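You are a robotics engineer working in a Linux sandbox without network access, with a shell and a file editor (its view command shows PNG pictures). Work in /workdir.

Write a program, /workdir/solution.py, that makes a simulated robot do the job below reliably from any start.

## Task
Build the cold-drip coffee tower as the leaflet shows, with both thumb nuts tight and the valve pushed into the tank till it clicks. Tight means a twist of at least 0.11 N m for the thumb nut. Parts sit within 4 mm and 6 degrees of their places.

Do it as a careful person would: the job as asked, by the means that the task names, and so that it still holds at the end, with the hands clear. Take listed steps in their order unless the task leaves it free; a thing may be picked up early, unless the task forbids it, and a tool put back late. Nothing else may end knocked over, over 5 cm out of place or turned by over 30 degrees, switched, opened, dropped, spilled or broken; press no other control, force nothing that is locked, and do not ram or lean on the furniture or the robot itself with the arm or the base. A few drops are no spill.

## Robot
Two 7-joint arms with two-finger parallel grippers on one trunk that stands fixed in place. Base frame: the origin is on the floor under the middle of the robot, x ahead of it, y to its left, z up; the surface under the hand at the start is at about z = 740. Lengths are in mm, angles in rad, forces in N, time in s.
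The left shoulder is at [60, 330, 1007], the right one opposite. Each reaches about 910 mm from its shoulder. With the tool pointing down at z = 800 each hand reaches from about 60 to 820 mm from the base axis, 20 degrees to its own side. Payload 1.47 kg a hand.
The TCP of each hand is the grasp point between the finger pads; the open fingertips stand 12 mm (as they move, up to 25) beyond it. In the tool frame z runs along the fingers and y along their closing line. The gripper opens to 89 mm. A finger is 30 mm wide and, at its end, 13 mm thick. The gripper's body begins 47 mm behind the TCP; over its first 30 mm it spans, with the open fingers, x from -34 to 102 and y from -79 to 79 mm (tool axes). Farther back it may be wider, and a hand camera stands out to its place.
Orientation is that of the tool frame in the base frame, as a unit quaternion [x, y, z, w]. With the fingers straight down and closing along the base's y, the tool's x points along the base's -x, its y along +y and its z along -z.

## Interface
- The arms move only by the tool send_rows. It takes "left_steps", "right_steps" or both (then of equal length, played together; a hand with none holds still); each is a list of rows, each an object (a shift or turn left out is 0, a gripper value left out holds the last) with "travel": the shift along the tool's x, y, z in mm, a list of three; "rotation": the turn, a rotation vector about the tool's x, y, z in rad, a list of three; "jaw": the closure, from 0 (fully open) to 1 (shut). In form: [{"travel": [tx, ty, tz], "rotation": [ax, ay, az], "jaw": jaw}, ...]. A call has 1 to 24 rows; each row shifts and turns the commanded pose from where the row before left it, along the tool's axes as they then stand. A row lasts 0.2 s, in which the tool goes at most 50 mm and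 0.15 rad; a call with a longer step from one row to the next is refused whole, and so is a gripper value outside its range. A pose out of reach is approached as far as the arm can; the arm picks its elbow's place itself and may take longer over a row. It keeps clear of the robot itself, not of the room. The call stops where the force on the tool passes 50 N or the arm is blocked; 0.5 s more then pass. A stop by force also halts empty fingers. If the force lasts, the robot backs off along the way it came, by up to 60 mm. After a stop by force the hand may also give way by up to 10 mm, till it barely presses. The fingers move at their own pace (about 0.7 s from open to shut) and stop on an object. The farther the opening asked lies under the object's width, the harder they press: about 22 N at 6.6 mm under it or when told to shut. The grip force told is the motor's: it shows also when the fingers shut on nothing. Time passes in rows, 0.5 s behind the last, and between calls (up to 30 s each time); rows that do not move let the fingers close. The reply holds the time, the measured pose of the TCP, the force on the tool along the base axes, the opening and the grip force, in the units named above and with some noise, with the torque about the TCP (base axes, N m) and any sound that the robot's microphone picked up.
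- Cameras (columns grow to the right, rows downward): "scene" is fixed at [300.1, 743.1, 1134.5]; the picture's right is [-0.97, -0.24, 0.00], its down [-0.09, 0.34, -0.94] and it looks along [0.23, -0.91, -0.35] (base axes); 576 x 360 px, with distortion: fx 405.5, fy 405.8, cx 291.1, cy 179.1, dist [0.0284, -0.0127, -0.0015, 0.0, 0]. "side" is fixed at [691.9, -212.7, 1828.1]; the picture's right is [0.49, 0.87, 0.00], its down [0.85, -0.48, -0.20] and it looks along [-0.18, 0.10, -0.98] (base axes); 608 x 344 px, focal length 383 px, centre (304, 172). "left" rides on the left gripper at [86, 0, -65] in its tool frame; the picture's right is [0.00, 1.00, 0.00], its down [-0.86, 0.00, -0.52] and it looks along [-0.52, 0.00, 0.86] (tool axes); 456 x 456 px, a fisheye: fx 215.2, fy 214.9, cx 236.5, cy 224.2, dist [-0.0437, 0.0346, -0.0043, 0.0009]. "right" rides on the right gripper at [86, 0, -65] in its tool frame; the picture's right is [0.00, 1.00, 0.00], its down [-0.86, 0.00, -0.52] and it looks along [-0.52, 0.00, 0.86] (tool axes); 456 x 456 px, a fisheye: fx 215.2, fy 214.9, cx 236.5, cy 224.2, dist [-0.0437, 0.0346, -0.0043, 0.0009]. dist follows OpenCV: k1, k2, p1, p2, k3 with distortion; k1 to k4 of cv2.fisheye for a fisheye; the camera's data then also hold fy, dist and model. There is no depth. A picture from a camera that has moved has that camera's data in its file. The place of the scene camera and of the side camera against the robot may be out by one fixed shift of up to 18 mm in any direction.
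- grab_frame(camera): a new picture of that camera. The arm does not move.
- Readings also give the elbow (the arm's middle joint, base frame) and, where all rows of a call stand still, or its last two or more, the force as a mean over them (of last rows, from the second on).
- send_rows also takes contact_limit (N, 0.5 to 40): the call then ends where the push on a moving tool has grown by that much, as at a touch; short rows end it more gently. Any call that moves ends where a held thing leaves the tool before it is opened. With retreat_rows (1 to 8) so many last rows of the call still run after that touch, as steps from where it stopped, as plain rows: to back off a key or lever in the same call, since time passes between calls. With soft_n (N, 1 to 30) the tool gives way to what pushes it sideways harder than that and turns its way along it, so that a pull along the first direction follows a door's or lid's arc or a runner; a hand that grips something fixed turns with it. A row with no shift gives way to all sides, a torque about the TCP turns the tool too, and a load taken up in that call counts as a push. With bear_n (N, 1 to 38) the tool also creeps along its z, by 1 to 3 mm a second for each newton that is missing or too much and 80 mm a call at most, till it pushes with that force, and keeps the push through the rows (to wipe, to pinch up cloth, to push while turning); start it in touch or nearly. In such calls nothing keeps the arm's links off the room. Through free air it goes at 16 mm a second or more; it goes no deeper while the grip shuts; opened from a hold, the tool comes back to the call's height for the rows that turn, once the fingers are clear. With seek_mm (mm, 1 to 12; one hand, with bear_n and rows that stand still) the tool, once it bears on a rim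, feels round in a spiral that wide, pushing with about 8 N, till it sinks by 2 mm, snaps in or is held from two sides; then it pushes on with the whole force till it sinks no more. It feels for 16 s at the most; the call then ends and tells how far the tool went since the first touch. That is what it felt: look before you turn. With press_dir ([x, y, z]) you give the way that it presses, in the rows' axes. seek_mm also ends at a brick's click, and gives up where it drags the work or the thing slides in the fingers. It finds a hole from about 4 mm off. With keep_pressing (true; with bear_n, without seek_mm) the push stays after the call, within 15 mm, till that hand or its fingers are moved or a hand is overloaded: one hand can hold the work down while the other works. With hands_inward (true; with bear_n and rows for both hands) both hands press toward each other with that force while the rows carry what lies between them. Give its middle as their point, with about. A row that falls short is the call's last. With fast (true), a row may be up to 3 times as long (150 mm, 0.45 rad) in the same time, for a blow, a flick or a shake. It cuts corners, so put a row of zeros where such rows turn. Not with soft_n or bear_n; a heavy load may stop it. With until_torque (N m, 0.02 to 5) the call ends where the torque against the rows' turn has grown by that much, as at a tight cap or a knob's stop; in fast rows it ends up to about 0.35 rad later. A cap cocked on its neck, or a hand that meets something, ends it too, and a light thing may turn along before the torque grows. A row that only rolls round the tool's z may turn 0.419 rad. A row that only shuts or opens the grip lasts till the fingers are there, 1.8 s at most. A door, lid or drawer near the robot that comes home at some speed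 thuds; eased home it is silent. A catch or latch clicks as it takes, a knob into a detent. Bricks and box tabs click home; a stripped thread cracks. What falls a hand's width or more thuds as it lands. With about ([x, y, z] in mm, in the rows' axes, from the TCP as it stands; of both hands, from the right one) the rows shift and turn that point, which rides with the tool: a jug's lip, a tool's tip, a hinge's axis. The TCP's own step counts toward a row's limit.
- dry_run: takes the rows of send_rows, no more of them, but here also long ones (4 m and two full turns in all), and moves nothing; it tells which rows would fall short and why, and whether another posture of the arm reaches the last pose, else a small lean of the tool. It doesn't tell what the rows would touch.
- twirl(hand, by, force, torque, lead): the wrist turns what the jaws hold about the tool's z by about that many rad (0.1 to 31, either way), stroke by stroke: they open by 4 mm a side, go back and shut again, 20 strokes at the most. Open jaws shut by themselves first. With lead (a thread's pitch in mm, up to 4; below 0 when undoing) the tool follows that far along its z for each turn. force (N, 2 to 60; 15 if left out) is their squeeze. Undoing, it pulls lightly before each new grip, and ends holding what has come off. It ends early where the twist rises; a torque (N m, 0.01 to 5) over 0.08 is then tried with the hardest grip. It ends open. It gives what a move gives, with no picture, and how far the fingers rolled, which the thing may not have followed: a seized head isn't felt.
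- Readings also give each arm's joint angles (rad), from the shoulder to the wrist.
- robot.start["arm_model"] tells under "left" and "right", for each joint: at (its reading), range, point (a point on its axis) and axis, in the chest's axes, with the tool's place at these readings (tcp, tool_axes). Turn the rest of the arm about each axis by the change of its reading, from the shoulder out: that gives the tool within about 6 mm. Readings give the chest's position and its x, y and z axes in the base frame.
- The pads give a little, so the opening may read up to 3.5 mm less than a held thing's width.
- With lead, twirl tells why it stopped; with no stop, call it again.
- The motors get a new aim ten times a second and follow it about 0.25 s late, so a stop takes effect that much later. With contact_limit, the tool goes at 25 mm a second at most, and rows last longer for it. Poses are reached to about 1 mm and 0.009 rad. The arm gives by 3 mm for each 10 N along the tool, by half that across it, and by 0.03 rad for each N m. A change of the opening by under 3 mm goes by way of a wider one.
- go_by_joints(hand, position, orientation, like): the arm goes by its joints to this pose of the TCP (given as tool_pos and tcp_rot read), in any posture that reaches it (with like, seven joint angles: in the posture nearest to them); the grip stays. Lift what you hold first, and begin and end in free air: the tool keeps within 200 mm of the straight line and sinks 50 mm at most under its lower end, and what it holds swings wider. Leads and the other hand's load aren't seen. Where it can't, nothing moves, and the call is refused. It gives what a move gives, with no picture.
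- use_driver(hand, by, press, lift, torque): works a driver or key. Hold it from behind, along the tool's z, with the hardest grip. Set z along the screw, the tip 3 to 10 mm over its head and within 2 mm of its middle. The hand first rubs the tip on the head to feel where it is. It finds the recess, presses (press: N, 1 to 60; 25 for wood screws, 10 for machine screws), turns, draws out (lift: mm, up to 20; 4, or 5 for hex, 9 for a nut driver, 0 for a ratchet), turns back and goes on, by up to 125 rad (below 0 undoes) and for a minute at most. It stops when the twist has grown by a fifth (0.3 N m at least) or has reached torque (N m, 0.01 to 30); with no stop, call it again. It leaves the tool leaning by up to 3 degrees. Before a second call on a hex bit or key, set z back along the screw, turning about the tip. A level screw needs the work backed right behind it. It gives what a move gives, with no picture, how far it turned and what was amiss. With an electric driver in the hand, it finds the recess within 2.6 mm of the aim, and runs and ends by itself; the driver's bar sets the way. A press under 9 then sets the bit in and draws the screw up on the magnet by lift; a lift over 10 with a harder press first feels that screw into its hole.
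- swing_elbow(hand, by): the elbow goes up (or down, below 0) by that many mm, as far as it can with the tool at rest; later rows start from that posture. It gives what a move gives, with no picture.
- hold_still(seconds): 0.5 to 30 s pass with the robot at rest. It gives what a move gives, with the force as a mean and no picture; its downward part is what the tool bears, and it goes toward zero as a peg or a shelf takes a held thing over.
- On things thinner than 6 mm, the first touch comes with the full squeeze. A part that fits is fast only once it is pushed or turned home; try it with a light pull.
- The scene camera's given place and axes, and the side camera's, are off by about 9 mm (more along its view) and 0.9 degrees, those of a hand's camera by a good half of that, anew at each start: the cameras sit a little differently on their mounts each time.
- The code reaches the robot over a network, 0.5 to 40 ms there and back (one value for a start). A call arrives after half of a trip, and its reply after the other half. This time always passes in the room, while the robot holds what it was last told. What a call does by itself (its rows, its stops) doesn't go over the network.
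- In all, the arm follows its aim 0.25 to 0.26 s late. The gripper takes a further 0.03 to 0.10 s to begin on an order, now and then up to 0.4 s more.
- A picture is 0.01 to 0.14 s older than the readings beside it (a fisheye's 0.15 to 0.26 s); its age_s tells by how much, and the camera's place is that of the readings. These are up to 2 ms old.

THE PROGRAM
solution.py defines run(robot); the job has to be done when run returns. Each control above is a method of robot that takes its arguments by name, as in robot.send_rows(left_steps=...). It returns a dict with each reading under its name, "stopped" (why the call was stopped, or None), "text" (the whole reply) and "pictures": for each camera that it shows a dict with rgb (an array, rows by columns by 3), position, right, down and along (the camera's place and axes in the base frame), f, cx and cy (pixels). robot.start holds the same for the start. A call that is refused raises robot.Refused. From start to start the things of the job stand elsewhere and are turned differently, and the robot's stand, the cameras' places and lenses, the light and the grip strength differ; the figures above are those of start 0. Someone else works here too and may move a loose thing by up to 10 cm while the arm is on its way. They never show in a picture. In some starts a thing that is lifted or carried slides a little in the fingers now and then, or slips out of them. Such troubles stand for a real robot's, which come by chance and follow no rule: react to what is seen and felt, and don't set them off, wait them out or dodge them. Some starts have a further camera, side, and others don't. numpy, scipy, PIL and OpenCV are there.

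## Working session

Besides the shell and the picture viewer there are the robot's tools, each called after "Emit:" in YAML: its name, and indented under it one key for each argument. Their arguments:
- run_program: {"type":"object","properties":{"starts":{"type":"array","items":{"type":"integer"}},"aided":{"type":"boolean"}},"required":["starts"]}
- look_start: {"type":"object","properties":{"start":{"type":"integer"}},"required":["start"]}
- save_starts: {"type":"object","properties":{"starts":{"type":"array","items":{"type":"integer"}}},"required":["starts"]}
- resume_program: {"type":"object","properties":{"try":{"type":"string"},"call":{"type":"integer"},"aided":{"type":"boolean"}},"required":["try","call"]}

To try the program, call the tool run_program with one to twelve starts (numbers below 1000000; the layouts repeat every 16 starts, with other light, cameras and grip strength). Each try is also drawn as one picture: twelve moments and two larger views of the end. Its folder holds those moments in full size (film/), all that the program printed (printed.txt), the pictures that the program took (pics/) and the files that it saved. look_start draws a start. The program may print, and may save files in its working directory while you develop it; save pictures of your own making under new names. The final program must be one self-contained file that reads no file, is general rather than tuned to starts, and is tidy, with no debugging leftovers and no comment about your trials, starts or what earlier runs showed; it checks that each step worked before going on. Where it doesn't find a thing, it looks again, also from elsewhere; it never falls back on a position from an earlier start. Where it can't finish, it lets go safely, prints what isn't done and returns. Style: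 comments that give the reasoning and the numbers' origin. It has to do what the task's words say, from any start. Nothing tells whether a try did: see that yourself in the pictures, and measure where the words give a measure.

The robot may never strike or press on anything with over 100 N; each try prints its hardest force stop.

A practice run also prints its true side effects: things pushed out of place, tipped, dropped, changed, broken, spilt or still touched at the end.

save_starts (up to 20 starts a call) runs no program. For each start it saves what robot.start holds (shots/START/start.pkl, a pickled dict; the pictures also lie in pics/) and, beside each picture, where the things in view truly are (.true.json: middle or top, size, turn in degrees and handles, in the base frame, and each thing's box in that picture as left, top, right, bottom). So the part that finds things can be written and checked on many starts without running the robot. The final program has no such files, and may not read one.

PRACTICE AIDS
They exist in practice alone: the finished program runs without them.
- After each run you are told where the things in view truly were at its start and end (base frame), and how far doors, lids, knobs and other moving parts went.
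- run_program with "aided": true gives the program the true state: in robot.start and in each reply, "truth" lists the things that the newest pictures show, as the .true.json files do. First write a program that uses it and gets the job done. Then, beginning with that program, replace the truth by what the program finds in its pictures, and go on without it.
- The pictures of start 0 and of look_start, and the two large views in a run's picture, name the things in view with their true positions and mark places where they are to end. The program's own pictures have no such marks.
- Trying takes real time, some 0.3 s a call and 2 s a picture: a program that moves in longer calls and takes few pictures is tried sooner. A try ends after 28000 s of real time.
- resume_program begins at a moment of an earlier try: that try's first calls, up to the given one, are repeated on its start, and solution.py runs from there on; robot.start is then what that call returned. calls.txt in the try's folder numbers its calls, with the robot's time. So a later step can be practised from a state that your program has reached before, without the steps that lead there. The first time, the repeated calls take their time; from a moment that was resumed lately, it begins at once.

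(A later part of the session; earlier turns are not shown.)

```bash
cd /workdir; ls; wc -l src/*.py; cat src/30_arm.py
```

```text
dev
pics
runs
shots
solution.py
src
start0
view
   122 src/10_geometry.py
   242 src/20_parts.py
   210 src/25_sight.py
    66 src/27_fit.py
   318 src/28_find.py
   231 src/30_arm.py
   128 src/40_world.py
   208 src/45_plan.py
   263 src/50_scout.py
   422 src/60_build.py
  2210 total

# ------------------------------------------------------------------ the arms

JAW_OPEN = 88.9     # what the opening reads at its widest
REACH = 641.0       # upper arm and forearm add up to 648 mm; the rest is kept for small corrections
TOUCH = 4.0         # N that count as a touch; the force reading scatters by 0.7 N
FALLEN_SHORT = 9.0  # a miss beyond the arm's error of 2 mm at the hand's rim, and its give under a touch or a load
TOOL_DOWN = pitch(math.pi)        # fingers down, camera on the robot's side


def finger_tip(gap):
    """How far the tips stand beyond the TCP: 12 mm when open, and they swing on links of 55 mm."""
    return math.sqrt(55.0 ** 2 - (35.5 - (JAW_OPEN - gap) / 2) ** 2) - 30.0


def hand_balls(gap):
    """The gripper as balls (x, y, z, radius) in the tool frame: (fingers, body).

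    The sizes are those of the robot's description, and where that is silent, measured in pictures of the hand.
    """
    tip, fingers, body = finger_tip(gap), [], []
    for side in (-1, 1):
        fingers += [(x, side * (gap / 2 + 3.2), tip - 3 - back, 3.2)
                    for x in (-12, -4, 4, 12) for back in (0, 8, 16, 24, 32)]
        fingers += [(x, side * (gap / 2 + 7), tip - back, 6.5) for x in (-4, 4) for back in (10, 20, 30)]
        body += [(x, side * (gap / 2 + 12), tip - 46, 11) for x in (-5, 5)]
        body += [(0, side * (gap / 2 + 21), tip - 58, 11), (0, side * 70, -56, 13), (0, side * 68, -74, 15)]
        body += [(x, side * y, -63, 16) for x in (-15, 0, 15) for y in (11, 34)]
        body += [(0, side * 12, -92, 35)]
    body += [(0, 0, -125, 39), (0, 0, -160, 42), (0, 0, -200, 46), (0, 0, -250, 52)]
    body += [(-46, 0, -95, 18), (-46, 0, -110, 18)]                                     # plug box
    body += [(93, 0, -81, 21), (45, 0, -116, 7), (57, 0, -108, 7), (69, 0, -101, 7)]    # camera, bracket
    return np.array(fingers, float), np.array(body, float)


def hand_outline(gap):
    """What the hand's own camera sees of it, as the corners of some boxes in the tool frame."""
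    tip, half = finger_tip(gap), gap / 2
    boxes = [((-15, 15), (half, half + 7), (tip - 38, tip)), ((-8, 8), (half, half + 14), (tip - 38, tip - 3)),
             ((-16, 16), (half + 1, half + 24), (tip - 58, tip - 36)),
             ((-20, 20), (half - 8, half + 32), (-75, tip - 52))]
    # The body comes in strips, since a fisheye bends its long edge.
    boxes += [((-30, 33), (y, y + 12.5), (-110, -47)) for y in np.arange(0, 50, 12.5)]
    return [np.array(list(itertools.product(x, np.multiply(y, side), z))) for x, y, z in boxes for side in (-1, 1)]


class Arm:
    """One arm: its kinematics, its last readings and its plain moves."""

    def __init__(self, robot, side, readings):
        self.robot, self.side, self.readings = robot, side, readings
        model = robot.start["arm_model"][side]
        chest = np.eye(4)
        chest[:3, :3] = np.array(robot.start["chest axes"]).T
        chest[:3, 3] = robot.start["chest position"]
        self.at = np.array(model["at"])
        self.low, self.high = np.array(model["range"]).T
        self.points = carry(chest, np.array(model["point"]))
        self.axes = unit(np.array(model["axis"]) @ chest[:3, :3].T)
        tool = np.eye(4)
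        tool[:3, :3] = Rotation.from_matrix(np.array(model["tool_axes"]).T).as_matrix()
        tool[:3, 3] = model["tcp"]
        self.tool_at = chest @ tool
        self.shoulder = self.points[0]
        self.aim = self.tool        # the commanded pose, which rows add to
        self.load = self.grip = None        # the thing held, and its pose in the tool frame
        self.fallen = None                  # a load that was lost and has not been looked for yet
        self.clicked = False                # whether a catch was heard since this was last reset

    def read(self, name):
        return self.readings[f"{self.side}_{name}"]

    @property
    def tool(self):
        return pose(self.read("tool_pos"), Rotation.from_quat(self.read("tcp_rot")).as_rotvec())

    @property
    def joints(self):
        return np.array(self.read("joint angles"))

    @property
    def gap(self):
        return self.read("finger_gap")

    def forward(self, joints):
        """Tool poses, and each joint's point and axis, for a stack of postures."""
        count = len(joints)
        turn, shift = np.tile(np.eye(3), (count, 1, 1)), np.zeros((count, 3))
        points, axes = np.empty((count, 7, 3)), np.empty((count, 7, 3))
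        for i in range(7):
            points[:, i], axes[:, i] = turn @ self.points[i] + shift, turn @ self.axes[i]
            cross = np.cross(np.eye(3), self.axes[i])
            angle = (joints[:, i] - self.at[i])[:, None, None]
            turn = turn @ (np.eye(3) + np.sin(angle) * cross + (1 - np.cos(angle)) * (cross @ cross))
            shift = points[:, i] - turn @ self.points[i]
        moved = np.tile(np.eye(4), (count, 1, 1))
        moved[:, :3, :3], moved[:, :3, 3] = turn, shift
        return moved @ self.tool_at, points, axes

    def stretch(self, tools):
        """The least distance of the wrist from the shoulder for some tool poses.

        By the arm's model the wrist lies 247 mm behind the TCP and 76 mm off the tool's axis.
        """
        away = self.shoulder - tools[..., :3, 3] + 247 * tools[..., :3, 2]
        along = np.sum(away * tools[..., :3, 2], -1)
        return np.hypot(np.sqrt(np.sum(away ** 2, -1) - along ** 2) - 76, along)

    def solve(self, tools, seeds=None):
        """Postures for a stack of tool poses, and which of them are sound.

        Without seeds the elbow is drawn upward, away from the things on the table.
        Sound means: reached, off the joint limits and short of full stretch.
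        """
        if seeds is None:
            away = tools[:, :3, 3] - 150 * tools[:, :3, 2] - self.shoulder
            joints = np.tile([0.0, 0.2, 0.0, 1.8, 0.0, 1.2, 0.0], (len(tools), 1))
            joints[:, 0] = np.arctan2(away[:, 1], away[:, 0]) * np.sign(self.axes[0, 2])
            reached, _, axes = self.forward(joints)
            twist = np.swapaxes(reached[:, :3, :3], 1, 2) @ tools[:, :3, :3]
            joints[:, 6] = (np.arctan2(twist[:, 1, 0] - twist[:, 0, 1], twist[:, 0, 0] + twist[:, 1, 1])
                            * np.sum(axes[:, 6] * reached[:, :3, 2], 1))
            pulls = [0.02] * 12 + [0.002] * 6 + [0.0] * 12
        else:
            joints, pulls = np.array(np.broadcast_to(seeds, (len(tools), 7))), [0.0] * 14
        # Damped least squares, with 300 mm counting as much as 1 rad; the pull draws the rolling joints toward 0.
        liking = np.array([0.0, 0.0, 1.0, 0.0, 0.15, 0.0, 0.1])
        for pull in pulls:
            reached, points, axes = self.forward(joints)
            miss = np.hstack([(tools - reached)[:, :3, 3] / 300, turn_between(reached, tools)])
            rates = np.concatenate([np.cross(axes, reached[:, None, :3, 3] - points) / 300, axes], 2)
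            normal = rates @ np.swapaxes(rates, 1, 2) + np.diag(pull * liking + 1e-3)
            step = np.linalg.solve(normal, rates @ miss[..., None] - (pull * liking * joints)[..., None])[..., 0]
            step *= np.minimum(1, 0.4 / (np.abs(step).max(1, keepdims=True) + 1e-9))
            joints = np.clip(joints + step, self.low + 0.12, self.high - 0.12)
        stretch = np.linalg.norm(points[:, 4] - self.shoulder, axis=1)
        return joints, (np.abs(miss).max(1) < 2e-3) & (stretch < REACH) & (np.abs(joints[:, 2]) < 1.5)

    def link_balls(self, points, axes):
        """Upper arm, forearm and wrist as balls, from the joints' points and axes: (centres, radii)."""
        elbow, wrist = points[:, 3:4], points[:, 4:5]
        straight = elbow + np.array([[0.0], [0.2], [0.4]]) * (wrist - elbow)
        # Pictures from above show the elbow's housing and the forearm bent outward; the arms mirror each other.
        axes = axes * np.sign(self.shoulder[1])
        back, out, radii = np.array([(0, -8, 56), (0, 62, 54), (55, 70, 42), (110, 64, 40), (160, 35, 45)]).T
        bent = wrist + back[:, None] * axes[:, 4:5] + out[:, None] * axes[:, 5:6]
        centres = np.hstack([(self.shoulder + elbow) / 2, elbow + 55 * axes[:, 3:4], straight, bent])
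        return centres, np.r_[70.0, 65, 75, 68, 58, radii]

    def call(self, name, **arguments):
        reply = getattr(self.robot, name)(**arguments)
        self.readings.update(reply)
        self.clicked |= bool(re.search("heard:.*(click|snap)", reply["text"]))
        # The opening reads up to 3.5 mm under the width of what is held.
        if self.load and self.gap < self.load.kind.width - 5:
            self.fallen, self.load, self.aim = self.load, None, self.tool
            self.fallen.pose = self.tool @ self.grip
            raise Slip(f"the {self.fallen.kind.name} has left the fingers")
        return reply

    def play(self, poses, **options):
        """Plays one row to each of some poses."""
        rows, before = [], self.aim
        for after in poses:
            step = inverse(before) @ after
            rows.append({"travel": step[:3, 3].tolist(),
                         "rotation": Rotation.from_matrix(step[:3, :3]).as_rotvec().tolist()})
            before = after
        calls = math.ceil(len(rows) / 24)
        for i in range(calls):
            some = rows[i * len(rows) // calls:(i + 1) * len(rows) // calls]
            reply = self.call("send_rows", **{f"{self.side}_steps": some}, **options)
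            if reply["stopped"]:
                break
        if reply["stopped"] or sweep(self.tool, before) > FALLEN_SHORT:
            self.aim = self.tool        # the robot goes on from where the tool stands
        elif "contact_limit" in options:
            self.aim = before
        else:
            # Each move ends about 0.5 mm and 0.002 rad off at random, so only a part of that miss is taken to last.
            miss = inverse(before) @ self.tool
            self.aim = before @ pose(0.3 * miss[:3, 3], 0.4 * turn_between(np.eye(4), miss))
        return reply

    def line(self, target, step=30.0, **options):
        """Moves the tool straight to a pose, in rows of at most step mm."""
        return self.play(steps_between(self.aim, target, step), **options)

    def feel(self, target, force=TOUCH):
        """Moves the tool slowly toward a pose till the force on it has grown by so much."""
        way = unit((target - self.aim)[:3, 3])
        reply = self.line(target, 4, contact_limit=force)
        if reply["stopped"]:
            # At a touch the commanded pose stays on the line, as far along as the tool got.
            self.aim = shifted(target, way * (way @ (self.tool - target)[:3, 3]))
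        return reply

    def follow(self, postures, target, step):
        """Leads the tool along straight lines of the joints, and at last exactly to the target."""
        poses = []
        for first, last in zip(postures, postures[1:]):
            tools = self.forward(np.linspace(first, last, 101))[0]
            # A row may turn 0.15 rad; the last two rows of a line are half as long, for the corner.
            rows = np.maximum(np.linalg.norm(np.diff(tools[:, :3, 3], axis=0), axis=1) / step,
                              np.linalg.norm(turn_between(tools[:-1], tools[1:]), axis=1) / 0.13)
            rows = np.append(0, np.cumsum(rows + 1e-6))
            count = math.ceil(rows[-1])
            shares = np.interp(np.r_[0.5, 1:count, count - 0.5, count] / count, rows / rows[-1], np.linspace(0, 1, 101))
            poses += list(self.forward(first + shares[:, None] * (last - first))[0])
        poses = steps_between(self.aim, poses[0], step) + poses[1:-1]
        return self.play(poses + steps_between(poses[-1], target, step))

    def raise_elbow(self, joints):
        """Brings an elbow that has sunk back up to its height in a planned posture, with the tool at rest."""
        now, planned = self.forward(np.array([self.joints, joints]))[1][:, 3, 2]
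        if planned > now + 20:
            self.call("swing_elbow", hand=self.side, by=float(planned - now))

    def adopt(self, joints):
        """Takes up a planned posture at the present pose; the tool swings on the way, so it needs free air."""
        try:
            self.call("go_by_joints", hand=self.side, position=self.aim[:3, 3].tolist(), like=joints.tolist(),
                      orientation=Rotation.from_matrix(self.aim[:3, :3]).as_quat().tolist())
        except self.robot.Refused:
            pass        # the posture that it has serves as long as the moves don't fall short
        if sweep(self.tool, self.aim) > FALLEN_SHORT:
            self.aim = self.tool

    def open_to(self, gap):
        closure = float(np.clip(1 - gap / JAW_OPEN, 0, 1))
        return self.call("send_rows", **{f"{self.side}_steps": [{"jaw": closure}]})
```

```bash
cd /workdir; cat src/60_build.py
```

```text
# ------------------------------------------------------------------ building

TWIST = 0.16        # N m for the nuts: the 0.11 asked for, and twice the scatter of the torque reading
# Where a part doesn't go in at the measured place, it is tried on a spiral around it, with points about 1 mm
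# apart. The spiral reaches 7 mm along the pads, where a load may have slid unseen, and 2 mm across them.
SPIRAL = sorted(((x + 0.6 * (y % 2), y, 0) for x in np.arange(-6, 7) * 1.2 for y in range(-2, 3)),
                key=lambda point: math.hypot(point[0] / 2.5, point[1]))[:41]


def towed(frame, shift):
    """The rod that leads as the stand is pulled along by a shift, and its poses on the way (steps x 2).

    It swings in line behind that rod like a trailer, whose length is 120 mm or far more, as its end rubs on the table.
    """
    post, shares = max(POSTS, key=lambda x: x * frame[:3, 0] @ shift), np.linspace(1 / 8, 1, 8)[:, None]
    rod, ahead = carry(frame, np.array([[post, 0, 0]]))[0], post * frame[:3, 0]
    angle = math.atan2(np.cross(shift, ahead)[2], shift @ ahead)
    turns = 2 * np.arctan(math.tan(angle / 2) * np.exp(-shares * np.linalg.norm(shift) / [120, 1000])) - angle
    return post, pose(rod + shares[..., None] * shift, turns[..., None] * UP) @ pose(-rod) @ frame


class Builder(Scout):
    """Carries out the leaflet's steps."""

    def __init__(self, robot):
        super().__init__(robot)
        self.done = []

    def build(self):
        self.persist(self.survey)
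        self.persist(self.check_stand)
        for step in STEPS:
            if step in STEPS[:2]:       # later on, shelves are in the way of the fingers
                self.persist(self.bring_in_reach)
            self.persist(self.carry_out, step)
            self.done.append(step)
            print(f"The {step.kind.name} is in place.")

    def carry_out(self, step):
        if len(self.tower) - 1 == len(self.done):
            self.mount(step)
        if step.kind is NUT:
            self.tighten(step, self.tower[-1])

    def persist(self, action, *arguments):
        """Tries an action again and again, with the hands and the world set right in between."""
        patience, upset = 9, False
        while patience > 0:
            try:
                if upset:
                    self.recover()
                return action(*arguments)
            except (Setback, self.robot.Refused) as setback:
                print(f"Setback: {setback}.")
                # A search of the whole table is long, and worth only one repeat.
                patience, upset = patience - (5 if isinstance(setback, Missing) else 1), True
        raise Setback("the same step has failed again and again")

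    def recover(self):
        """Frees the hands after a setback, looks for what they have lost, and whether the tower was struck."""
        for arm in self.arms:
            if arm.load:
                self.put_down(arm)
            elif arm not in self.parked:
                self.withdraw(arm)
            if arm.fallen:
                fallen, arm.fallen = arm.fallen, None
                self.find_again(fallen)
        if self.tower:
            self.check_stand()

    def withdraw(self, arm):
        """Backs an empty hand off along its fingers till it has room to open wide, and opens it."""
        backed = arm.tool @ pose(np.outer(np.arange(0, -280, -10), UP))
        rooms = self.world.room_for(backed, np.vstack([hand(arm.gap), hand(JAW_OPEN)]), (arm.fallen,))
        arm.aim = arm.tool
        arm.line(backed[np.minimum(rooms, GATE_ROOM).argmax()], 12)
        arm.open_to(JAW_OPEN)

    def seat_of(self, step, height):
        """The pose of a part at some height over its place, centred on the part that takes it in."""
        host = self.host_of(step)
        middle = carry(host.pose, np.array([[step.x, 0, TABLE + step.entry - host.pose[2, 3]]]))[0]
        return pose([*middle[:2], TABLE + height], heading_of(self.tower[0].pose) * UP)

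    def host_of(self, step):
        return next(thing for thing in self.tower if thing.kind is step.host)

    def mount(self, step):
        """Takes a loose part to its seat, by way of a stop if need be, and checks that it sits there."""
        loose = [thing for thing in self.world.of_kind(step.kind) if thing not in self.tower]
        part = loose[0] if loose else self.search(step.kind)
        for _ in range(4):
            arm, stop = self.take(part, self.seat_of(step, step.release))
            if stop is None:
                self.insert(arm, step)
                self.check_seat(arm, step, part, step.release if step.kind is NUT else step.seat)
                return self.tower.append(part)
            self.set_down(arm, [stop])
        raise Setback(f"the {step.kind.name} gets no nearer to its place")

    def take(self, part, seat):
        """Has a close look at a part and lifts it. Returns the arm, and the stop that it is bound for or None."""
        earlier, sought = [], [part]
        for _ in range(4):
            visit, stop = plan_way(self.world, self.arms, part, seat)
            if not visit:
                self.drag(part)
                raise Setback(f"no arm could take the {part.kind.name} from where it seemed to lie to its place")
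            arm, before = visit.arm, part.pose
            self.go(arm, visit.empty, visit.empty_posture)
            views = self.glance(arm, part)
            # From one side alone a short cylinder that lies looks much like one that stands, so the views add up.
            lost = [] if self.confirm(part, views + earlier) else [part]
            earlier = [] if lost else views + earlier[:3]
            lost += [thing for thing in self.strays(views) if thing not in sought]
            for thing in lost:
                self.find_again(thing, views)
                sought.append(thing)
            same = apart(before, part.pose) < 6 and before[:3, 2] @ part.pose[:3, 2] > math.cos(0.07)
            frames = turns_of(part.kind, part.pose)
            visit = same and best_visit(self.world, arm, part, frames, visit.hold, TAKING, slack=0.5)
            if visit:
                self.grasp(visit, part)
                return arm, stop
        raise Setback(f"the {part.kind.name} isn't seen twice in the same place")

    def drag(self, part):
        """Has a look at a part that no hold suits, and draws it 25 mm into the open under the shut fingers."""
        def visit_top():
            top = pose([*part.middle[:2], carry(part.pose, part.kind.skin)[:, 2].max()])
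            return self.upright_visit(Thing(SPOT, top), 5.0, np.arange(24) * math.pi / 12)

        visit, before = visit_top(), part.pose
        if not visit:
            return self.find_again(part)
        self.go(visit.arm, visit.empty, visit.empty_posture)
        views = self.glance(visit.arm, part)
        if not self.confirm(part, views):
            return self.find_again(part, views)
        visit = before[:3, 2] @ part.pose[:3, 2] > math.cos(0.3) and visit_top()
        if visit:
            shifts = circle(25, 0, 12)[:, :3]
            probes = part.middle + shifts[:, None] + circle(part.kind.size + 8, 0)[:, :3]
            rooms = self.world.clearance(probes.reshape(-1, 1, 3), 0.0, (part,), most=7.0).reshape(len(shifts), -1)
            # Of ways that are alike, the one toward the middle of the table is taken.
            shift = shifts[np.argmax(rooms.mean(1) + 0.01 * shifts @ unit(self.boards()[0][1] - part.middle))]
            self.reach_in(visit, 0.0)
            visit.arm.feel(shifted(visit.tool, -12 * UP), 2.5)
            visit.arm.line(shifted(visit.arm.aim, shift), 2.5, bear_n=3)
            self.withdraw(visit.arm)
            part.pose = shifted(part.pose, shift)
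            self.find_again(part, self.glance(visit.arm, part))

    def reach_in(self, visit, gap):
        """Brings the open fingers from their gate to either side of a thing, feeling for anything in the way."""
        arm = visit.arm
        self.go(arm, visit.empty, visit.empty_posture)
        arm.open_to(gap)
        arm.feel(visit.tool)
        if apart(arm.tool, visit.tool) > 5:
            self.world.dead_ends.append(visit.tool)
            raise Setback("the fingers met something on their way in")

    def grasp(self, visit, part):
        arm = visit.arm
        self.reach_in(visit, part.kind.width + TAKING)
        arm.open_to(0.0)
        # The opening reads up to 3.5 mm too little, and a part that isn't quite square to the pads a little more.
        if not -4 < arm.gap - part.kind.width < 3:
            width = arm.gap
            arm.open_to(part.kind.width + TAKING)
            self.world.dead_ends.append(visit.tool)
            raise Setback(f"the fingers shut to {width:.0f} mm, which is not the {part.kind.name}'s width")
        # The pads centre the part between them and square it with themselves.
        grip = inverse(visit.hold)
        grip[[0, 2], 3] += (inverse(arm.tool) @ visit.tool)[[0, 2], 3]
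        arm.load, arm.grip = part, grip
        arm.line(visit.loaded, 8)

    def bring_over(self, arm, places):
        """Carries the load to the gate above the first of some places that its hold allows."""
        for place in places:
            frames = turns_of(arm.load.kind, place)
            visit = best_visit(self.world, arm, arm.load, frames, inverse(arm.grip), LEAVING, slack=1.5)
            if visit:
                self.go(arm, visit.loaded, visit.loaded_posture)
                return visit
        raise Setback(f"the {arm.load.kind.name} can't be put in its place as it is held")

    def bring_to_tower(self, arm, step):
        # Fingertips that stand out below a load that has slid may keep it from the last of its way.
        return self.bring_over(arm, [self.seat_of(step, step.release + height) for height in (0, 2.5, 5)])

    def check_grip(self, arm, views):
        arm.grip = measure_grip(arm.load.kind, arm.grip, [view.from_hand() for view in views])

    def let_go(self, visit):
        arm = visit.arm
        part, arm.load = arm.load, None
        part.pose = arm.tool @ arm.grip
        arm.open_to(part.kind.width + LEAVING)
        arm.line(shifted(arm.aim, (visit.empty - visit.tool)[:3, 3]), 10)
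        arm.open_to(JAW_OPEN)

    def set_down(self, arm, places):
        """Stands the load on the table or on a board."""
        # Where the fingertips stand out below a load that has slid, it has to drop the last of its way.
        places = [shifted(place, height * UP) for height in range(0, 30, 4) for place in places]
        self.bring_over(arm, places)
        self.check_grip(arm, [self.view(arm)])
        visit, part = self.bring_over(arm, places), arm.load
        arm.feel(shifted(visit.tool, -2 * UP))
        self.let_go(visit)
        part.pose = visit.tool @ arm.grip

    def put_down(self, arm):
        """Gets rid of a load that can't go to its seat; one that would topple goes back where it came from."""
        free, origin = resting_places(self.world, self.arms, arm.load), [arm.load.pose]
        self.set_down(arm, free + origin if arm.load.kind in STEADY else origin + free)

    def insert(self, arm, step):
        """Measures the hold and the tower from just above it, and lowers the load into its place."""
        host, part = self.host_of(step), arm.load
        self.bring_to_tower(arm, step)
        try:
            for _ in range(2):
                views = self.glance(arm, host)
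                self.check_grip(arm, views)
                stayed, visit = self.check_tower(arm, views, host), self.bring_to_tower(arm, step)
                if stayed:
                    break
            if step.kind is NUT:
                self.feel_grip(visit, step)
                visit = self.bring_to_tower(arm, step)
            arm.clicked = False
            self.lower(visit, step)
            # The pads begin to slip on the valve's knob at about 15 N.
            for force in (8, 13):
                if step.kind is VALVE and not arm.clicked:
                    arm.feel(shifted(arm.aim, -8 * UP), force)
            self.let_go(visit)
        except Slip as slip:
            print(f"Setback: {slip}; it may have fallen into its place.")
            self.withdraw(arm)
            part.pose, arm.fallen = self.seat_of(step, step.release), None
        if step.kind is VALVE and not arm.clicked:
            raise Setback("the valve gave no click")

    def feel_grip(self, visit, step):
        """Corrects a nut's place in the fingers by setting it on the rod's end, 7 mm beside its bore.

        A nut sinks only 6 mm onto its rod, and its distance from the camera is about as much in doubt.
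        """
        arm = visit.arm
        beside = shifted(visit.tool, 7 * visit.tool[:3, 1] + (TABLE + step.entry - (visit.tool @ arm.grip)[2, 3]) * UP)
        arm.line(shifted(beside, 9 * UP), 6)
        touched = arm.feel(shifted(beside, -7 * UP))["stopped"]
        nut = arm.tool @ arm.grip
        error, sight = TABLE + step.entry - nut[2, 3], unit(nut[:3, 3] - carry(arm.tool, CAMERA[None])[0])
        if touched and abs(error) > 1.5:
            way = UP + 7 * sight[2] * sight     # the variance is 7 times as great along the line of sight
            arm.grip = inverse(arm.tool) @ shifted(nut, error * way / way[2])
        arm.line(visit.loaded, 6)

    def lower(self, visit, step):
        """Lowers the load to its depth by feel: it gives way where it rubs, and tries elsewhere where it stands up."""
        arm, along = visit.arm, np.cross(visit.tool[:3, 1], UP)
        spiral = np.array(SPIRAL) @ [along, np.cross(UP, along), UP]
        depth = TABLE + step.entry - (visit.tool @ arm.grip)[2, 3]
        centre, point, least = np.zeros(3), 0, math.inf
        arm.line(shifted(visit.tool, (depth + 6) * UP), 6)
        for _ in range(2 * len(spiral)):
            offset = (arm.aim - visit.tool)[:3, 3] * [1, 1, 0] * math.isfinite(least)
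            arm.feel(shifted(visit.tool, offset - 2 * UP))
            # A rim stops a part at its entry, and a shoulder at least 10 mm short.
            short = arm.tool[2, 3] - visit.tool[2, 3]
            if short < np.clip(depth / 2, 1.5, 7) or arm.clicked and step.kind is VALVE:
                return
            if short < least - 4:       # it is a stage deeper in than before
                centre, point, least = offset, 0, short
            arm.call("hold_still", seconds=0.5)
            rub = np.array(arm.read("force")) * [1, 1, 0]
            if np.linalg.norm(rub) > 1.5:
                # The arm gives by 0.15 mm a newton; as much again makes some play.
                centre = offset + 0.3 * rub - spiral[point]
            elif point + 1 < len(spiral):
                point += 1
            else:
                break
            arm.line(shifted(arm.aim, 3 * UP))
            arm.feel(shifted(visit.tool, centre + spiral[point] + (short + 3) * UP))
        arm.line(shifted(arm.aim, (visit.loaded - arm.aim)[2, 3] * UP), 6)
        raise Setback(f"the {arm.load.kind.name} stops {short:.0f} mm above its place")

    def check_seat(self, arm, step, part, height):
        """Looks whether a part sits at a height over its place, within the 4 mm and 6 degrees that are allowed."""
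        part.pose = self.seat_of(step, height)
        views = self.glance(arm, part)
        # A shelf hides most of what is under it, so the part itself has to help in telling where the tower stands.
        self.check_tower(arm, views, self.host_of(step), self.tower[:len(self.done) + 1] + [part])
        others, results = [thing for thing in self.world.things if thing is not part], []
        for guess in sorted({step.seat, step.release, step.entry}):
            trial = Thing(part.kind, self.seat_of(step, guess))
            fit([trial], views, others, (3, 3, 3, 0.05, 0.05, 0.05))
            # Upright sides match at any height, so the one that the arm has felt counts for a little more.
            results.append((certainty(trial, views, others, by_colour=False) * (1.15 if guess == height else 1), trial))
        mark, seen = likeliest(results)
        part.pose = seen.pose
        if mark < 0.6 * SURE:
            del self.tower[len(self.done) + 1:]
            self.find_again(part, views)
            raise Setback(f"the {part.kind.name} didn't stay in its place")
        off = apart(part.pose, self.seat_of(step, height))
        if off > 4 or lean_of(part.pose) > 6:
            raise Setback(f"the {part.kind.name} sits {off:.0f} mm and {lean_of(part.pose):.0f} degrees off its place")

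    def upright_visit(self, thing, above, headings):
        """A visit straight from above, at one of some headings, with the fingertips so many mm over a thing's foot."""
        hold = pose((above + finger_tip(thing.kind.width)) * UP) @ TOOL_DOWN
        frames = pose(thing.pose[:3, 3], np.outer(headings, UP))
        visits = [best_visit(self.world, arm, thing, frames, hold, LEAVING + 2, slack=0.5) for arm in self.arms]
        return min(filter(None, visits), key=lambda visit: visit.cost + 2 * (visit.arm in self.parked), default=None)

    def tighten(self, step, nut):
        """Turns a nut down its thread, of 1.5 mm pitch, till the twist is reached with the nut on the shelf."""
        for _ in range(2):
            visit = self.upright_visit(nut, 3.5, np.arange(24) * math.pi / 12)
            if not visit:
                raise Setback("no arm reaches the nut from straight above")
            arm = visit.arm
            if arm in self.parked:
                self.go(arm, visit.empty, visit.empty_posture)
                self.check_tower(arm, self.glance(arm, nut), nut)
        self.reach_in(visit, NUT.width + LEAVING + 2)
        # The nut takes four turns; each call makes two and a half.
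        for _ in range(5):
            tight = "rose to the torque" in arm.call("twirl", hand=arm.side, by=15, torque=TWIST, lead=1.5)["text"]
            if tight:
                break
            # The tool follows the thread even where the nut doesn't; it must not come down on the shelf.
            arm.aim = arm.tool
            arm.line(shifted(arm.aim, max(0.0, TABLE + step.seat + visit.hold[2, 3] - arm.aim[2, 3]) * UP))
        nut.pose = pose((arm.tool @ inverse(visit.hold))[:3, 3])
        self.withdraw(arm)
        self.check_seat(arm, step, nut, step.seat)
        if not tight:
            raise Setback("the nut doesn't get tight")

    def bring_in_reach(self):
        """Slides the stand nearer, as little as will do, if no arm could turn one of the nuts from straight above."""
        stand = self.tower[0]
        # The TCP is 297 mm over the table when the open fingers are well clear of a nut on its rod.
        nuts = pose([[x, 0, 297] for x in POSTS]) @ TOOL_DOWN

        def stretch(frames):
            return np.min([arm.stretch(frames[..., None, :, :] @ nuts) for arm in self.arms], 0).max()

        shifts = sorted(np.mgrid[-140:141:5, -140:141:5, 0:1].reshape(3, -1).T, key=np.linalg.norm)
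        if stretch(stand.pose) > REACH - 5:
            if not any(stretch(towed(stand.pose, shift)[1][-1]) < REACH - spare and self.slide_stand(shift)
                       for spare in (20, 12, 6) for shift in shifts):
                print("There is no room to slide the stand nearer.")
            elif stretch(stand.pose) > REACH - 5:
                raise Setback("the stand is still too far off")

    def slide_stand(self, shift):
        """Pulls the stand along by its leading rod, if its way is free."""
        stand = self.tower[0]
        post, way = towed(stand.pose, shift)
        # The base's outline is held 12 mm up, so that the table keeps its distance and a board doesn't.
        now, rooms = (self.world.room_for(shifted(frames, 12 * UP), STAND.balls(np.eye(4)), self.tower)
                      for frames in (stand.pose, way))
        if rooms.min() < min(now - 0.5, 11):
            return False
        place = pose([post, 0, 195])
        # The fingers close along the pull, so that they keep the stand from tipping.
        headings = math.atan2(shift[1], shift[0]) + np.array([-0.5, 0.5]) * math.pi
        visit = self.upright_visit(Thing(HANDLE, stand.pose @ place), 0.0, headings)
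        if not visit:
            return False
        arm = visit.arm
        self.go(arm, visit.empty, visit.empty_posture)
        if not self.check_tower(arm, self.glance(arm, stand), stand):
            raise Setback("the stand was not where it had been")
        self.reach_in(self.upright_visit(Thing(HANDLE, stand.pose @ place), 0.0, headings) or visit, HANDLE.width + 9)
        arm.open_to(0.0)
        # Pulled flat from that high up, it would ride on its front edge and veer; so that edge is lifted a little.
        start = arm.aim
        arm.line(shifted(start, 6 * UP), 2)
        arm.feel(shifted(start, shift + 6 * UP), 10)
        arm.line(shifted(arm.aim, -6 * UP), 2)
        stand.pose = shifted(stand.pose, (arm.tool - start)[:3, 3] * [1, 1, 0])
        arm.open_to(HANDLE.width + 9)
        self.withdraw(arm)
        self.check_stand()
        return True

    def finish(self):
        """Leaves the hands empty and out of the way, and tells what is not done."""
        for arm in self.arms:
            try:
                if arm.load:
                    self.put_down(arm)
                if arm not in self.parked:
                    self.withdraw(arm)
                    self.park(arm)
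            except (Setback, self.robot.Refused) as setback:
                print(f"The {arm.side} hand can't be taken out of the way: {setback}.")
        left = [step.kind.name for step in STEPS if step not in self.done]
        print("Not done: " + ", ".join(left) + "." if left else "The tower is built.")


def run(robot):
    builder = Builder(robot)
    try:
        builder.build()
    except (Setback, robot.Refused) as setback:
        print(f"Giving up: {setback}.")
    builder.finish()
```

```bash
cd /workdir; cat src/20_parts.py; cat src/27_fit.py
```

```text
# ------------------------------------------------------------------ shapes

# What a surface looks like; each is one bit in a picture's colour map. Glass has no colour.
GLASS, BRASS, WOOD, RED, DARK, SLATE, PALE, PAPER = 0, 1, 2, 4, 8, 16, 32, 64


def circle(radius, z, count=None):
    """Points on a level circle, each with its tangent: n x 6."""
    count = count or 8 + 2 * int(radius / 4)
    angles = (np.arange(count) + 0.5) * 2 * math.pi / count
    cos, sin = np.cos(angles), np.sin(angles)
    return np.c_[radius * cos, radius * sin, np.full(count, z), -sin, cos, np.zeros(count)]


class Rod:
    """An upright cylinder, tube (with bore) or cone (with top, its upper radius).

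    shows names those of its edges that stand out in pictures: foot, side, top and bore.
    """

    def __init__(self, radius, low, high, colour, shows="", bore=0.0, top=None, x=0.0, y=0.0):
        top = radius if top is None else top
        self.colour, self.bore, self.core = colour, bore, min(radius, top)
        self.centre = np.array([x, y, (low + high) / 2])
        self.half = np.array([max(radius, top)] * 2 + [(high - low) / 2])
        shift, slope = np.array([x, y, 0.0]), (top - radius) / (high - low)
        rings = {"foot": (radius, low), "top": (top, high), "bore": (bore, high)}
        self.edges = [circle(*rings[name]) + np.r_[shift, 0, 0, 0] for name in rings if name in shows]
        count = 2 + min(4, int((high - low) / 10))
        heights = low + (np.arange(count) + 0.5) / count * (high - low)
        self.sides = [(x, y, z, radius + slope * (z - low), slope, side)
                      for z in heights for side in (-1, 1) if "side" in shows]
        # Spots on the surface, each with its normal; faces under 5 mm wide blur into their neighbours.
        around = circle(1, 0, 10)[:, :3]
        spots = [np.c_[around * (radius + top) / 2 + self.centre, around]] * (high - low > 5)
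        spots += [np.c_[around * (end + bore) / 2 + shift + z * UP, 0 * around + up * UP]
                  for end, z, up in ((top, high, 1), (radius, low, -1)) if end - bore > 3]
        self.spots = np.vstack(spots)
        self.skin = shift + np.vstack([circle(radius + slope * (z - low), z, 12 if top > 8 else 4)[:, :3]
                                       for z in np.linspace(low, high, 2 + int((high - low) / 20))] + [low * UP])

    def sideways(self, points):
        return np.hypot(points[..., 0], points[..., 1]) - self.half[0]

    def crossing(self, points, rays, enter, leave):
        """Whether rays meet the wall between two of their parameters."""
        x, y, dx, dy = points[..., 0], points[..., 1], rays[..., 0], rays[..., 1]
        nearest = np.clip(-(x * dx + y * dy) / (dx * dx + dy * dy), enter, leave)
        near, first, last = ((x + t * dx) ** 2 + (y + t * dy) ** 2 for t in (nearest, enter, leave))
        return (near < (self.core - 0.5) ** 2) & (np.maximum(first, last) > (self.bore + 0.5) ** 2)


class Slab:
    """A box; shows names the edges that stand out in pictures: foot and top.

    Where its edges are rounded off, the top ones show lower by bevel.
    """

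    def __init__(self, length, width, low, high, colour, shows="", bevel=0.0, x=0.0, y=0.0):
        self.colour, self.sides = colour, []
        self.centre = np.array([x, y, (low + high) / 2])
        self.half = np.array([length, width, high - low]) / 2
        counts = [2 + int(math.sqrt(size) / 1.6) for size in (length, width)]
        xs, ys = ((np.arange(n) + 0.5) / n * 2 - 1 for n in counts)
        rim = np.array([(u, side, 1, 1, 0, 0) for u in xs for side in (-1, 1)]
                       + [(side, v, 1, 0, 1, 0) for v in ys for side in (-1, 1)])
        self.edges = [rim * [length / 2, width / 2, z, 1, 1, 1] + [x, y, 0, 0, 0, 0]
                      for name, z in (("foot", low), ("top", high - bevel)) if name in shows]
        self.spots = np.array([(*self.centre + self.half * (u, v, 1), *UP) for u in xs for v in ys[[0, -1]]])
        self.skin = self.centre + self.half * np.array(
            [(u, v, w) for u in np.linspace(-1, 1, 9) for v in (-1, 0, 1) for w in (-1, 1)])

    def sideways(self, points):
        x, y = (np.abs(points[..., i]) - self.half[i] for i in (0, 1))
        return np.hypot(np.maximum(x, 0), np.maximum(y, 0)) + np.minimum(np.maximum(x, y), 0)

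    def crossing(self, points, rays, enter, leave):
        for axis in (0, 1):
            enter, leave = clip_rays(points[..., axis], rays[..., axis], self.half[axis], enter, leave)
        return enter < leave


def clip_rays(start, rate, half, enter, leave):
    """Narrows the rays' parameters to a layer; 0.5 mm of skin is spared, so a face doesn't hide itself."""
    middle, reach = -start / rate, float(half - 0.5) / np.abs(rate)
    return np.maximum(enter, middle - reach), np.minimum(leave, middle + reach)


def resting(*ways):
    """Ways to lie, each (degrees from upright, height over the table), as the spots that at_rest takes."""
    return np.array([(0, 0, 0, height, math.radians(lean), 0) for lean, height in ways])


class Kind:
    """A kind of thing, built of solids around its own z, with z = 0 at its foot.

    The first solid, the key, gives the thing away in pictures, where at least the share tinge of it
    shows its colour; waist numbers the solid that is gripped. rests lists the ways in which the thing
    can lie. marks are further edges on it.
    """

    def __init__(self, name, solids, rests=((0, 0),), marks=(), waist=0, tinge=0.55, round_=True):
        self.name, self.solids, self.tinge, self.round = name, solids, tinge, round_
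        self.rests = resting(*rests)
        self.edges = np.vstack([edge for solid in solids for edge in solid.edges] + list(marks))
        self.sides = np.array([side for solid in solids for side in solid.sides]).reshape(-1, 6)
        self.skin = np.vstack([solid.skin for solid in solids])
        self.middle = (self.skin.min(0) + self.skin.max(0)) / 2
        self.size = np.linalg.norm(self.skin - self.middle, axis=1).max()
        self.key, self.waist = solids[0], solids[waist]
        self.width = 2 * self.waist.half[1]
        coloured = [solid for solid in solids if solid.colour == self.key.colour] if round_ else [self.key]
        self.spots = np.vstack([solid.spots for solid in coloured])

    def distance(self, points):
        """Signed distance of points, given in the thing's frame, from it."""
        best = np.inf
        for solid in self.solids:
            local = points - solid.centre
            side, end = solid.sideways(local), np.abs(local[..., 2]) - solid.half[2]
            outside = np.hypot(np.maximum(side, 0), np.maximum(end, 0))
            best = np.minimum(best, outside + np.minimum(np.maximum(side, end), 0))
        return best

    def hides(self, points, eye):
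        """Whether the thing stands between points and an eye, all given in its frame."""
        points = points.astype(np.float32)
        rays, hidden = (eye + 1e-3 - points).astype(np.float32), np.zeros(points.shape[:-1], bool)
        for solid in self.solids:
            if solid.colour != GLASS:
                local = points - solid.centre.astype(np.float32)
                enter, leave = clip_rays(local[..., 2], rays[..., 2], solid.half[2], 0.0, 1.0)
                hidden |= (enter < leave) & solid.crossing(local, rays, enter, leave)
        return hidden

    def outline(self, eyes):
        """Edge points and their tangents (n x k x 6) as eyes (n x 1 x 3) in the thing's frame see them."""
        x, y, z, radius, slope, side = self.sides.T
        dx, dy = eyes[..., 0] - x, eyes[..., 1] - y
        # A cone's side turns out of sight where its normal is square to the line of sight.
        cosine = (radius + slope * (eyes[..., 2] - z)) / np.hypot(dx, dy)
        angle = np.arctan2(dy, dx) + side * np.arccos(np.clip(cosine, -1, 1))
        cos, sin = np.cos(angle), np.sin(angle)
        sides = np.stack([x + radius * cos, y + radius * sin, z + 0 * cos, slope * cos, slope * sin, 1 + 0 * cos], -1)
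        fixed = np.broadcast_to(self.edges, (len(eyes),) + self.edges.shape)
        return np.hstack([fixed, sides]), np.hstack([np.ones(fixed.shape[:2], bool), np.abs(cosine) < 0.9])

    def balls(self, frame):
        return np.c_[carry(frame, self.skin), np.zeros(len(self.skin))]


class Thing:
    """A thing of some kind, at the pose where it was last seen."""

    def __init__(self, kind, frame):
        self.kind, self.pose = kind, frame

    @property
    def middle(self):
        return self.pose[:3, :3] @ self.kind.middle + self.pose[:3, 3]


# ------------------------------------------------------------------ the things
# All sizes are in mm, measured on the parts in close pictures.

POSTS = (-66.0, 66.0)       # the stand's two rods, along its x
RISERS = (15.0, 110.0)      # the two pairs of blocks on which the shelves lie, along their board's x


def leaning(*angles):
    return [(angle, 0) for angle in angles]


def shelf(name, colour, hole):
    holes = [circle(20.5, 11)] + [circle(hole, 11) + [x, 0, 0, 0, 0, 0] for x in POSTS]
    rests = (0, 20), (0, 8), (0, 0)     # on its risers, on a board or on the table
    return Kind(name, [Slab(168, 58, 0, 11, colour, "top foot")], rests, marks=holes, round_=False)


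def board(name, fittings):
    return Kind(name, [Slab(320, 240, 0, 8, SLATE, "top", bevel=1.3)] + fittings, round_=False)


STAND = Kind("stand", [Slab(174.2, 109.2, 0, 22, WOOD, "top foot", bevel=0.8),
                       Rod(34, 22, 28, BRASS, "top bore", bore=30)]
             + [Rod(radius, low, high, BRASS, "side", x=x) for x in POSTS
                for radius, low, high in ((7.25, 22, 135), (4.75, 135, 225), (2.5, 225, 248))],
             round_=False)
OAK_SHELF, BLACK_SHELF = shelf("oak shelf", WOOD, 5.75), shelf("black shelf", DARK, 3.75)
CARAFE = Kind("carafe", [Rod(28.3, 59, 69, WOOD, "top foot", bore=28), Rod(28, 0, 75, GLASS, "top foot side")],
              rests=leaning(0, 90), waist=1)
CHAMBER = Kind("grounds chamber", [Rod(26, 36, 40, BRASS, "top foot bore", bore=20), Rod(3.3, 0, 9, GLASS),
                                   Rod(3.3, 9, 18, GLASS, top=20), Rod(20.1, 18, 70, GLASS, "top side")],
               rests=leaning(0, 48, 72, 102), waist=3)
FILTER = Kind("filter disc", [Rod(16, 0, 4, PALE, "top"), Rod(2.5, 4, 25, PALE, "side"),
                              Rod(5.8, 25, 38, PALE, "top side")], rests=leaning(0, 106), waist=2)
SPREADER = Kind("drip spreader", [Rod(21, 7, 17.3, PALE, "top foot side"), Rod(16, 0, 7, PALE, "foot")],
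                marks=[circle(15, 17.3)], rests=leaning(0, 180))
NUT = Kind("thumb nut", [Rod(12.25, 0, 15.3, BRASS, "top foot side"), Rod(12.25, 15.3, 18.2, BRASS, "top", top=9.1)],
           marks=[circle(2.8, 0)], rests=leaning(0, 90))
TANK = Kind("water tank", [Rod(19.8, 15, 27.3, BRASS, "top bore side", bore=8), Rod(11, 7, 15, BRASS, top=19.8),
                           Rod(2, 0, 7, BRASS, top=4), Rod(29.3, 27.3, 97.3, GLASS, "top foot side")],
            rests=leaning(0, 51, 90), waist=3, tinge=0.12)
VALVE = Kind("drip valve", [Rod(5.8, 103.5, 122.4, RED, "top foot side"), Rod(2.9, 15, 103.5, BRASS, "side"),
                            Rod(3.5, 4.5, 15, DARK, "top foot side"), Rod(1, 0, 4.5, DARK, top=3.5)],
             rests=leaning(0, 89))
LID = Kind("tank lid", [Rod(29, 7, 17.2, DARK, "foot side bore", bore=6.75), Rod(25, 0, 7, DARK, "foot")],
           marks=[circle(29, 15.5), circle(27.3, 17.2)], rests=leaning(0, 180))
SHELF_BOARD = board("shelf board", [Slab(50, 10, 8, 20, SLATE, x=x, y=y) for x in RISERS for y in (-42, 42)])
GLASS_BOARD = board("glassware board", [Rod(8.5, 8, 44, SLATE, "top side", x=60, y=-60),
                                        Rod(25, 8, 36, SLATE, "top bore", bore=20, x=110, y=48),
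                                        Rod(25, 8, 44, SLATE, "top bore", bore=20, x=2, y=63)])
# The leaflet's frame lies in the sheet, at its lower edge; the dark picture "from above" gives it away.
LEAFLET = Kind("leaflet", [Slab(107.5, 68, -2, 1, DARK | WOOD, "top", x=120.5, y=49),
                           Slab(420, 306, -6, 0, PAPER, "top", y=153)], rests=((60, -3),), round_=False)
TRAY = Kind("scrap tray", [Slab(170, 140, 0, 30, RED, "top")], round_=False)
# The top of a rod's middle length as something to grip; it is made wider, to tell it from the stand as an obstacle.
HANDLE = Kind("rod", [Rod(9, 0, 30, BRASS, "top")])
SPOT = Kind("spot", [Rod(3.5, 0, 4, GLASS, "top")])       # a point to put the shut fingers on
PLATFORMS, SHELVES = (SHELF_BOARD, GLASS_BOARD, STAND), (OAK_SHELF, BLACK_SHELF)
STEADY = *SHELVES, CARAFE, FILTER, SPREADER, NUT, LID       # these stand safely on their own feet


class Step:
    """A part, the part that takes it in, and where: x along the stand, heights of its foot over the table.

    At entry the foot first meets the tower and at seat it ends; at release, if given, the fingers let go.
    """

    def __init__(self, kind, host, entry, seat, release=None, x=0.0):
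        self.kind, self.host, self.entry, self.seat, self.x = kind, host, entry, seat, x
        self.release = seat if release is None else release


# The leaflet's steps 2 to 11; step 1 is the stand itself. A nut is let go where its thread begins. The filter, the
# spreader and the lid drop the last of their way, since a rim is in the way of the fingertips.
STEPS = (Step(CARAFE, STAND, 29, 22), Step(OAK_SHELF, STAND, 248, 135), Step(CHAMBER, OAK_SHELF, 146, 110),
         Step(FILTER, CHAMBER, 180, 131, release=155), Step(SPREADER, CHAMBER, 180, 173, release=176.5),
         Step(BLACK_SHELF, STAND, 248, 225), *(Step(NUT, STAND, 248, 236, release=241.7, x=x) for x in POSTS),
         Step(TANK, BLACK_SHELF, 236, 209), Step(VALVE, TANK, 236, 217), Step(LID, TANK, 340, 299, release=302.5))


# ------------------------------------------------------------------ fitting shapes to edges

def edge_equations(thing, pivot, view, others, reach):
    """One equation for each edge found, in pixels: the rates of a small move of the thing
    (shift and turn about a pivot, base axes), those of the camera on its mount, and the miss.
    """
    others = [other for other in others if other is not thing]
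    points, normals, misses, scale = view.edges_of(thing.kind, thing.pose, others, reach)
    camera = view.pose
    own = np.hstack([normals, np.cross(points - pivot, normals)])
    mount = -np.hstack([normals @ camera[:3, :3], np.cross(points - camera[:3, 3], normals) @ camera[:3, :3]])
    return np.c_[own, mount, misses] * scale[:, None]


def robust_step(rates, misses, stiffness, pull, tolerance):
    """Least squares that shrugs off misses of more than about tolerance, with a prior."""
    step = np.zeros(rates.shape[1])
    for widen in (2.5, 1.5, 1, 1):
        weighted = rates.T / (1 + ((misses - rates @ step) / (widen * tolerance)) ** 2) ** 2
        step = np.linalg.solve(weighted @ rates + stiffness, weighted @ misses + stiffness @ pull)
    return step


def nudge(things, step):
    """Shifts some things together, and turns them about the first one's middle."""
    move = pose(things[0].middle + step[:3], step[3:]) @ pose(-things[0].middle)
    for thing in things:
        thing.pose = move @ thing.pose


def fit(things, views, others, doubt, reaches=(3, 2, 1.2, 1.2)):
    """Draws some things, as one body, onto their edges in some views.

    doubt tells how far they may be off, in mm along and in rad about the axes.
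    """
    stiffness, moved = np.diag(1 / np.square(doubt)), np.zeros(6)
    for reach in reaches:
        rows = np.vstack([edge_equations(thing, things[0].middle, view, others, reach)
                          for thing in things for view in views])
        step = robust_step(rows[:, :6], rows[:, 12], stiffness, -moved, 0.6 * reach)
        nudge(things, step)
        moved += step


def refine_mount(camera, views, things, others):
    """Refines a camera's mount on things of known size that stand flat at a known height.

    Shared features alone leave the scale and the height some millimetres in doubt.
    """
    views = [view for view in views if view.camera is camera]
    count, moved = len(things), np.zeros(6)
    for reach in (4, 3, 2, 1.2, 1.2):
        rates, misses = [], []
        for i, thing in enumerate(things):
            rows = np.vstack([edge_equations(thing, thing.middle, view, others, reach) for view in views])
            rates.append(np.hstack([rows[:, 6:12], np.kron(np.eye(count)[i], rows[:, [0, 1, 5]])]))
            misses.append(rows[:, 12])
        stiffness = np.diag(1 / np.square([3, 3, 3, 0.002, 0.002, 0.002] + [5, 5, 0.1] * count))
        pull = np.r_[-moved, np.zeros(3 * count)]
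        step = robust_step(np.vstack(rates), np.hstack(misses), stiffness, pull, 0.4 * reach)
        camera.mount = camera.mount @ pose(step[:3], step[3:6])
        moved += step[:6]
        for thing, (x, y, turn) in zip(things, step[6:].reshape(-1, 3)):
            nudge([thing], np.array([x, y, 0, 0, 0, turn]))
```

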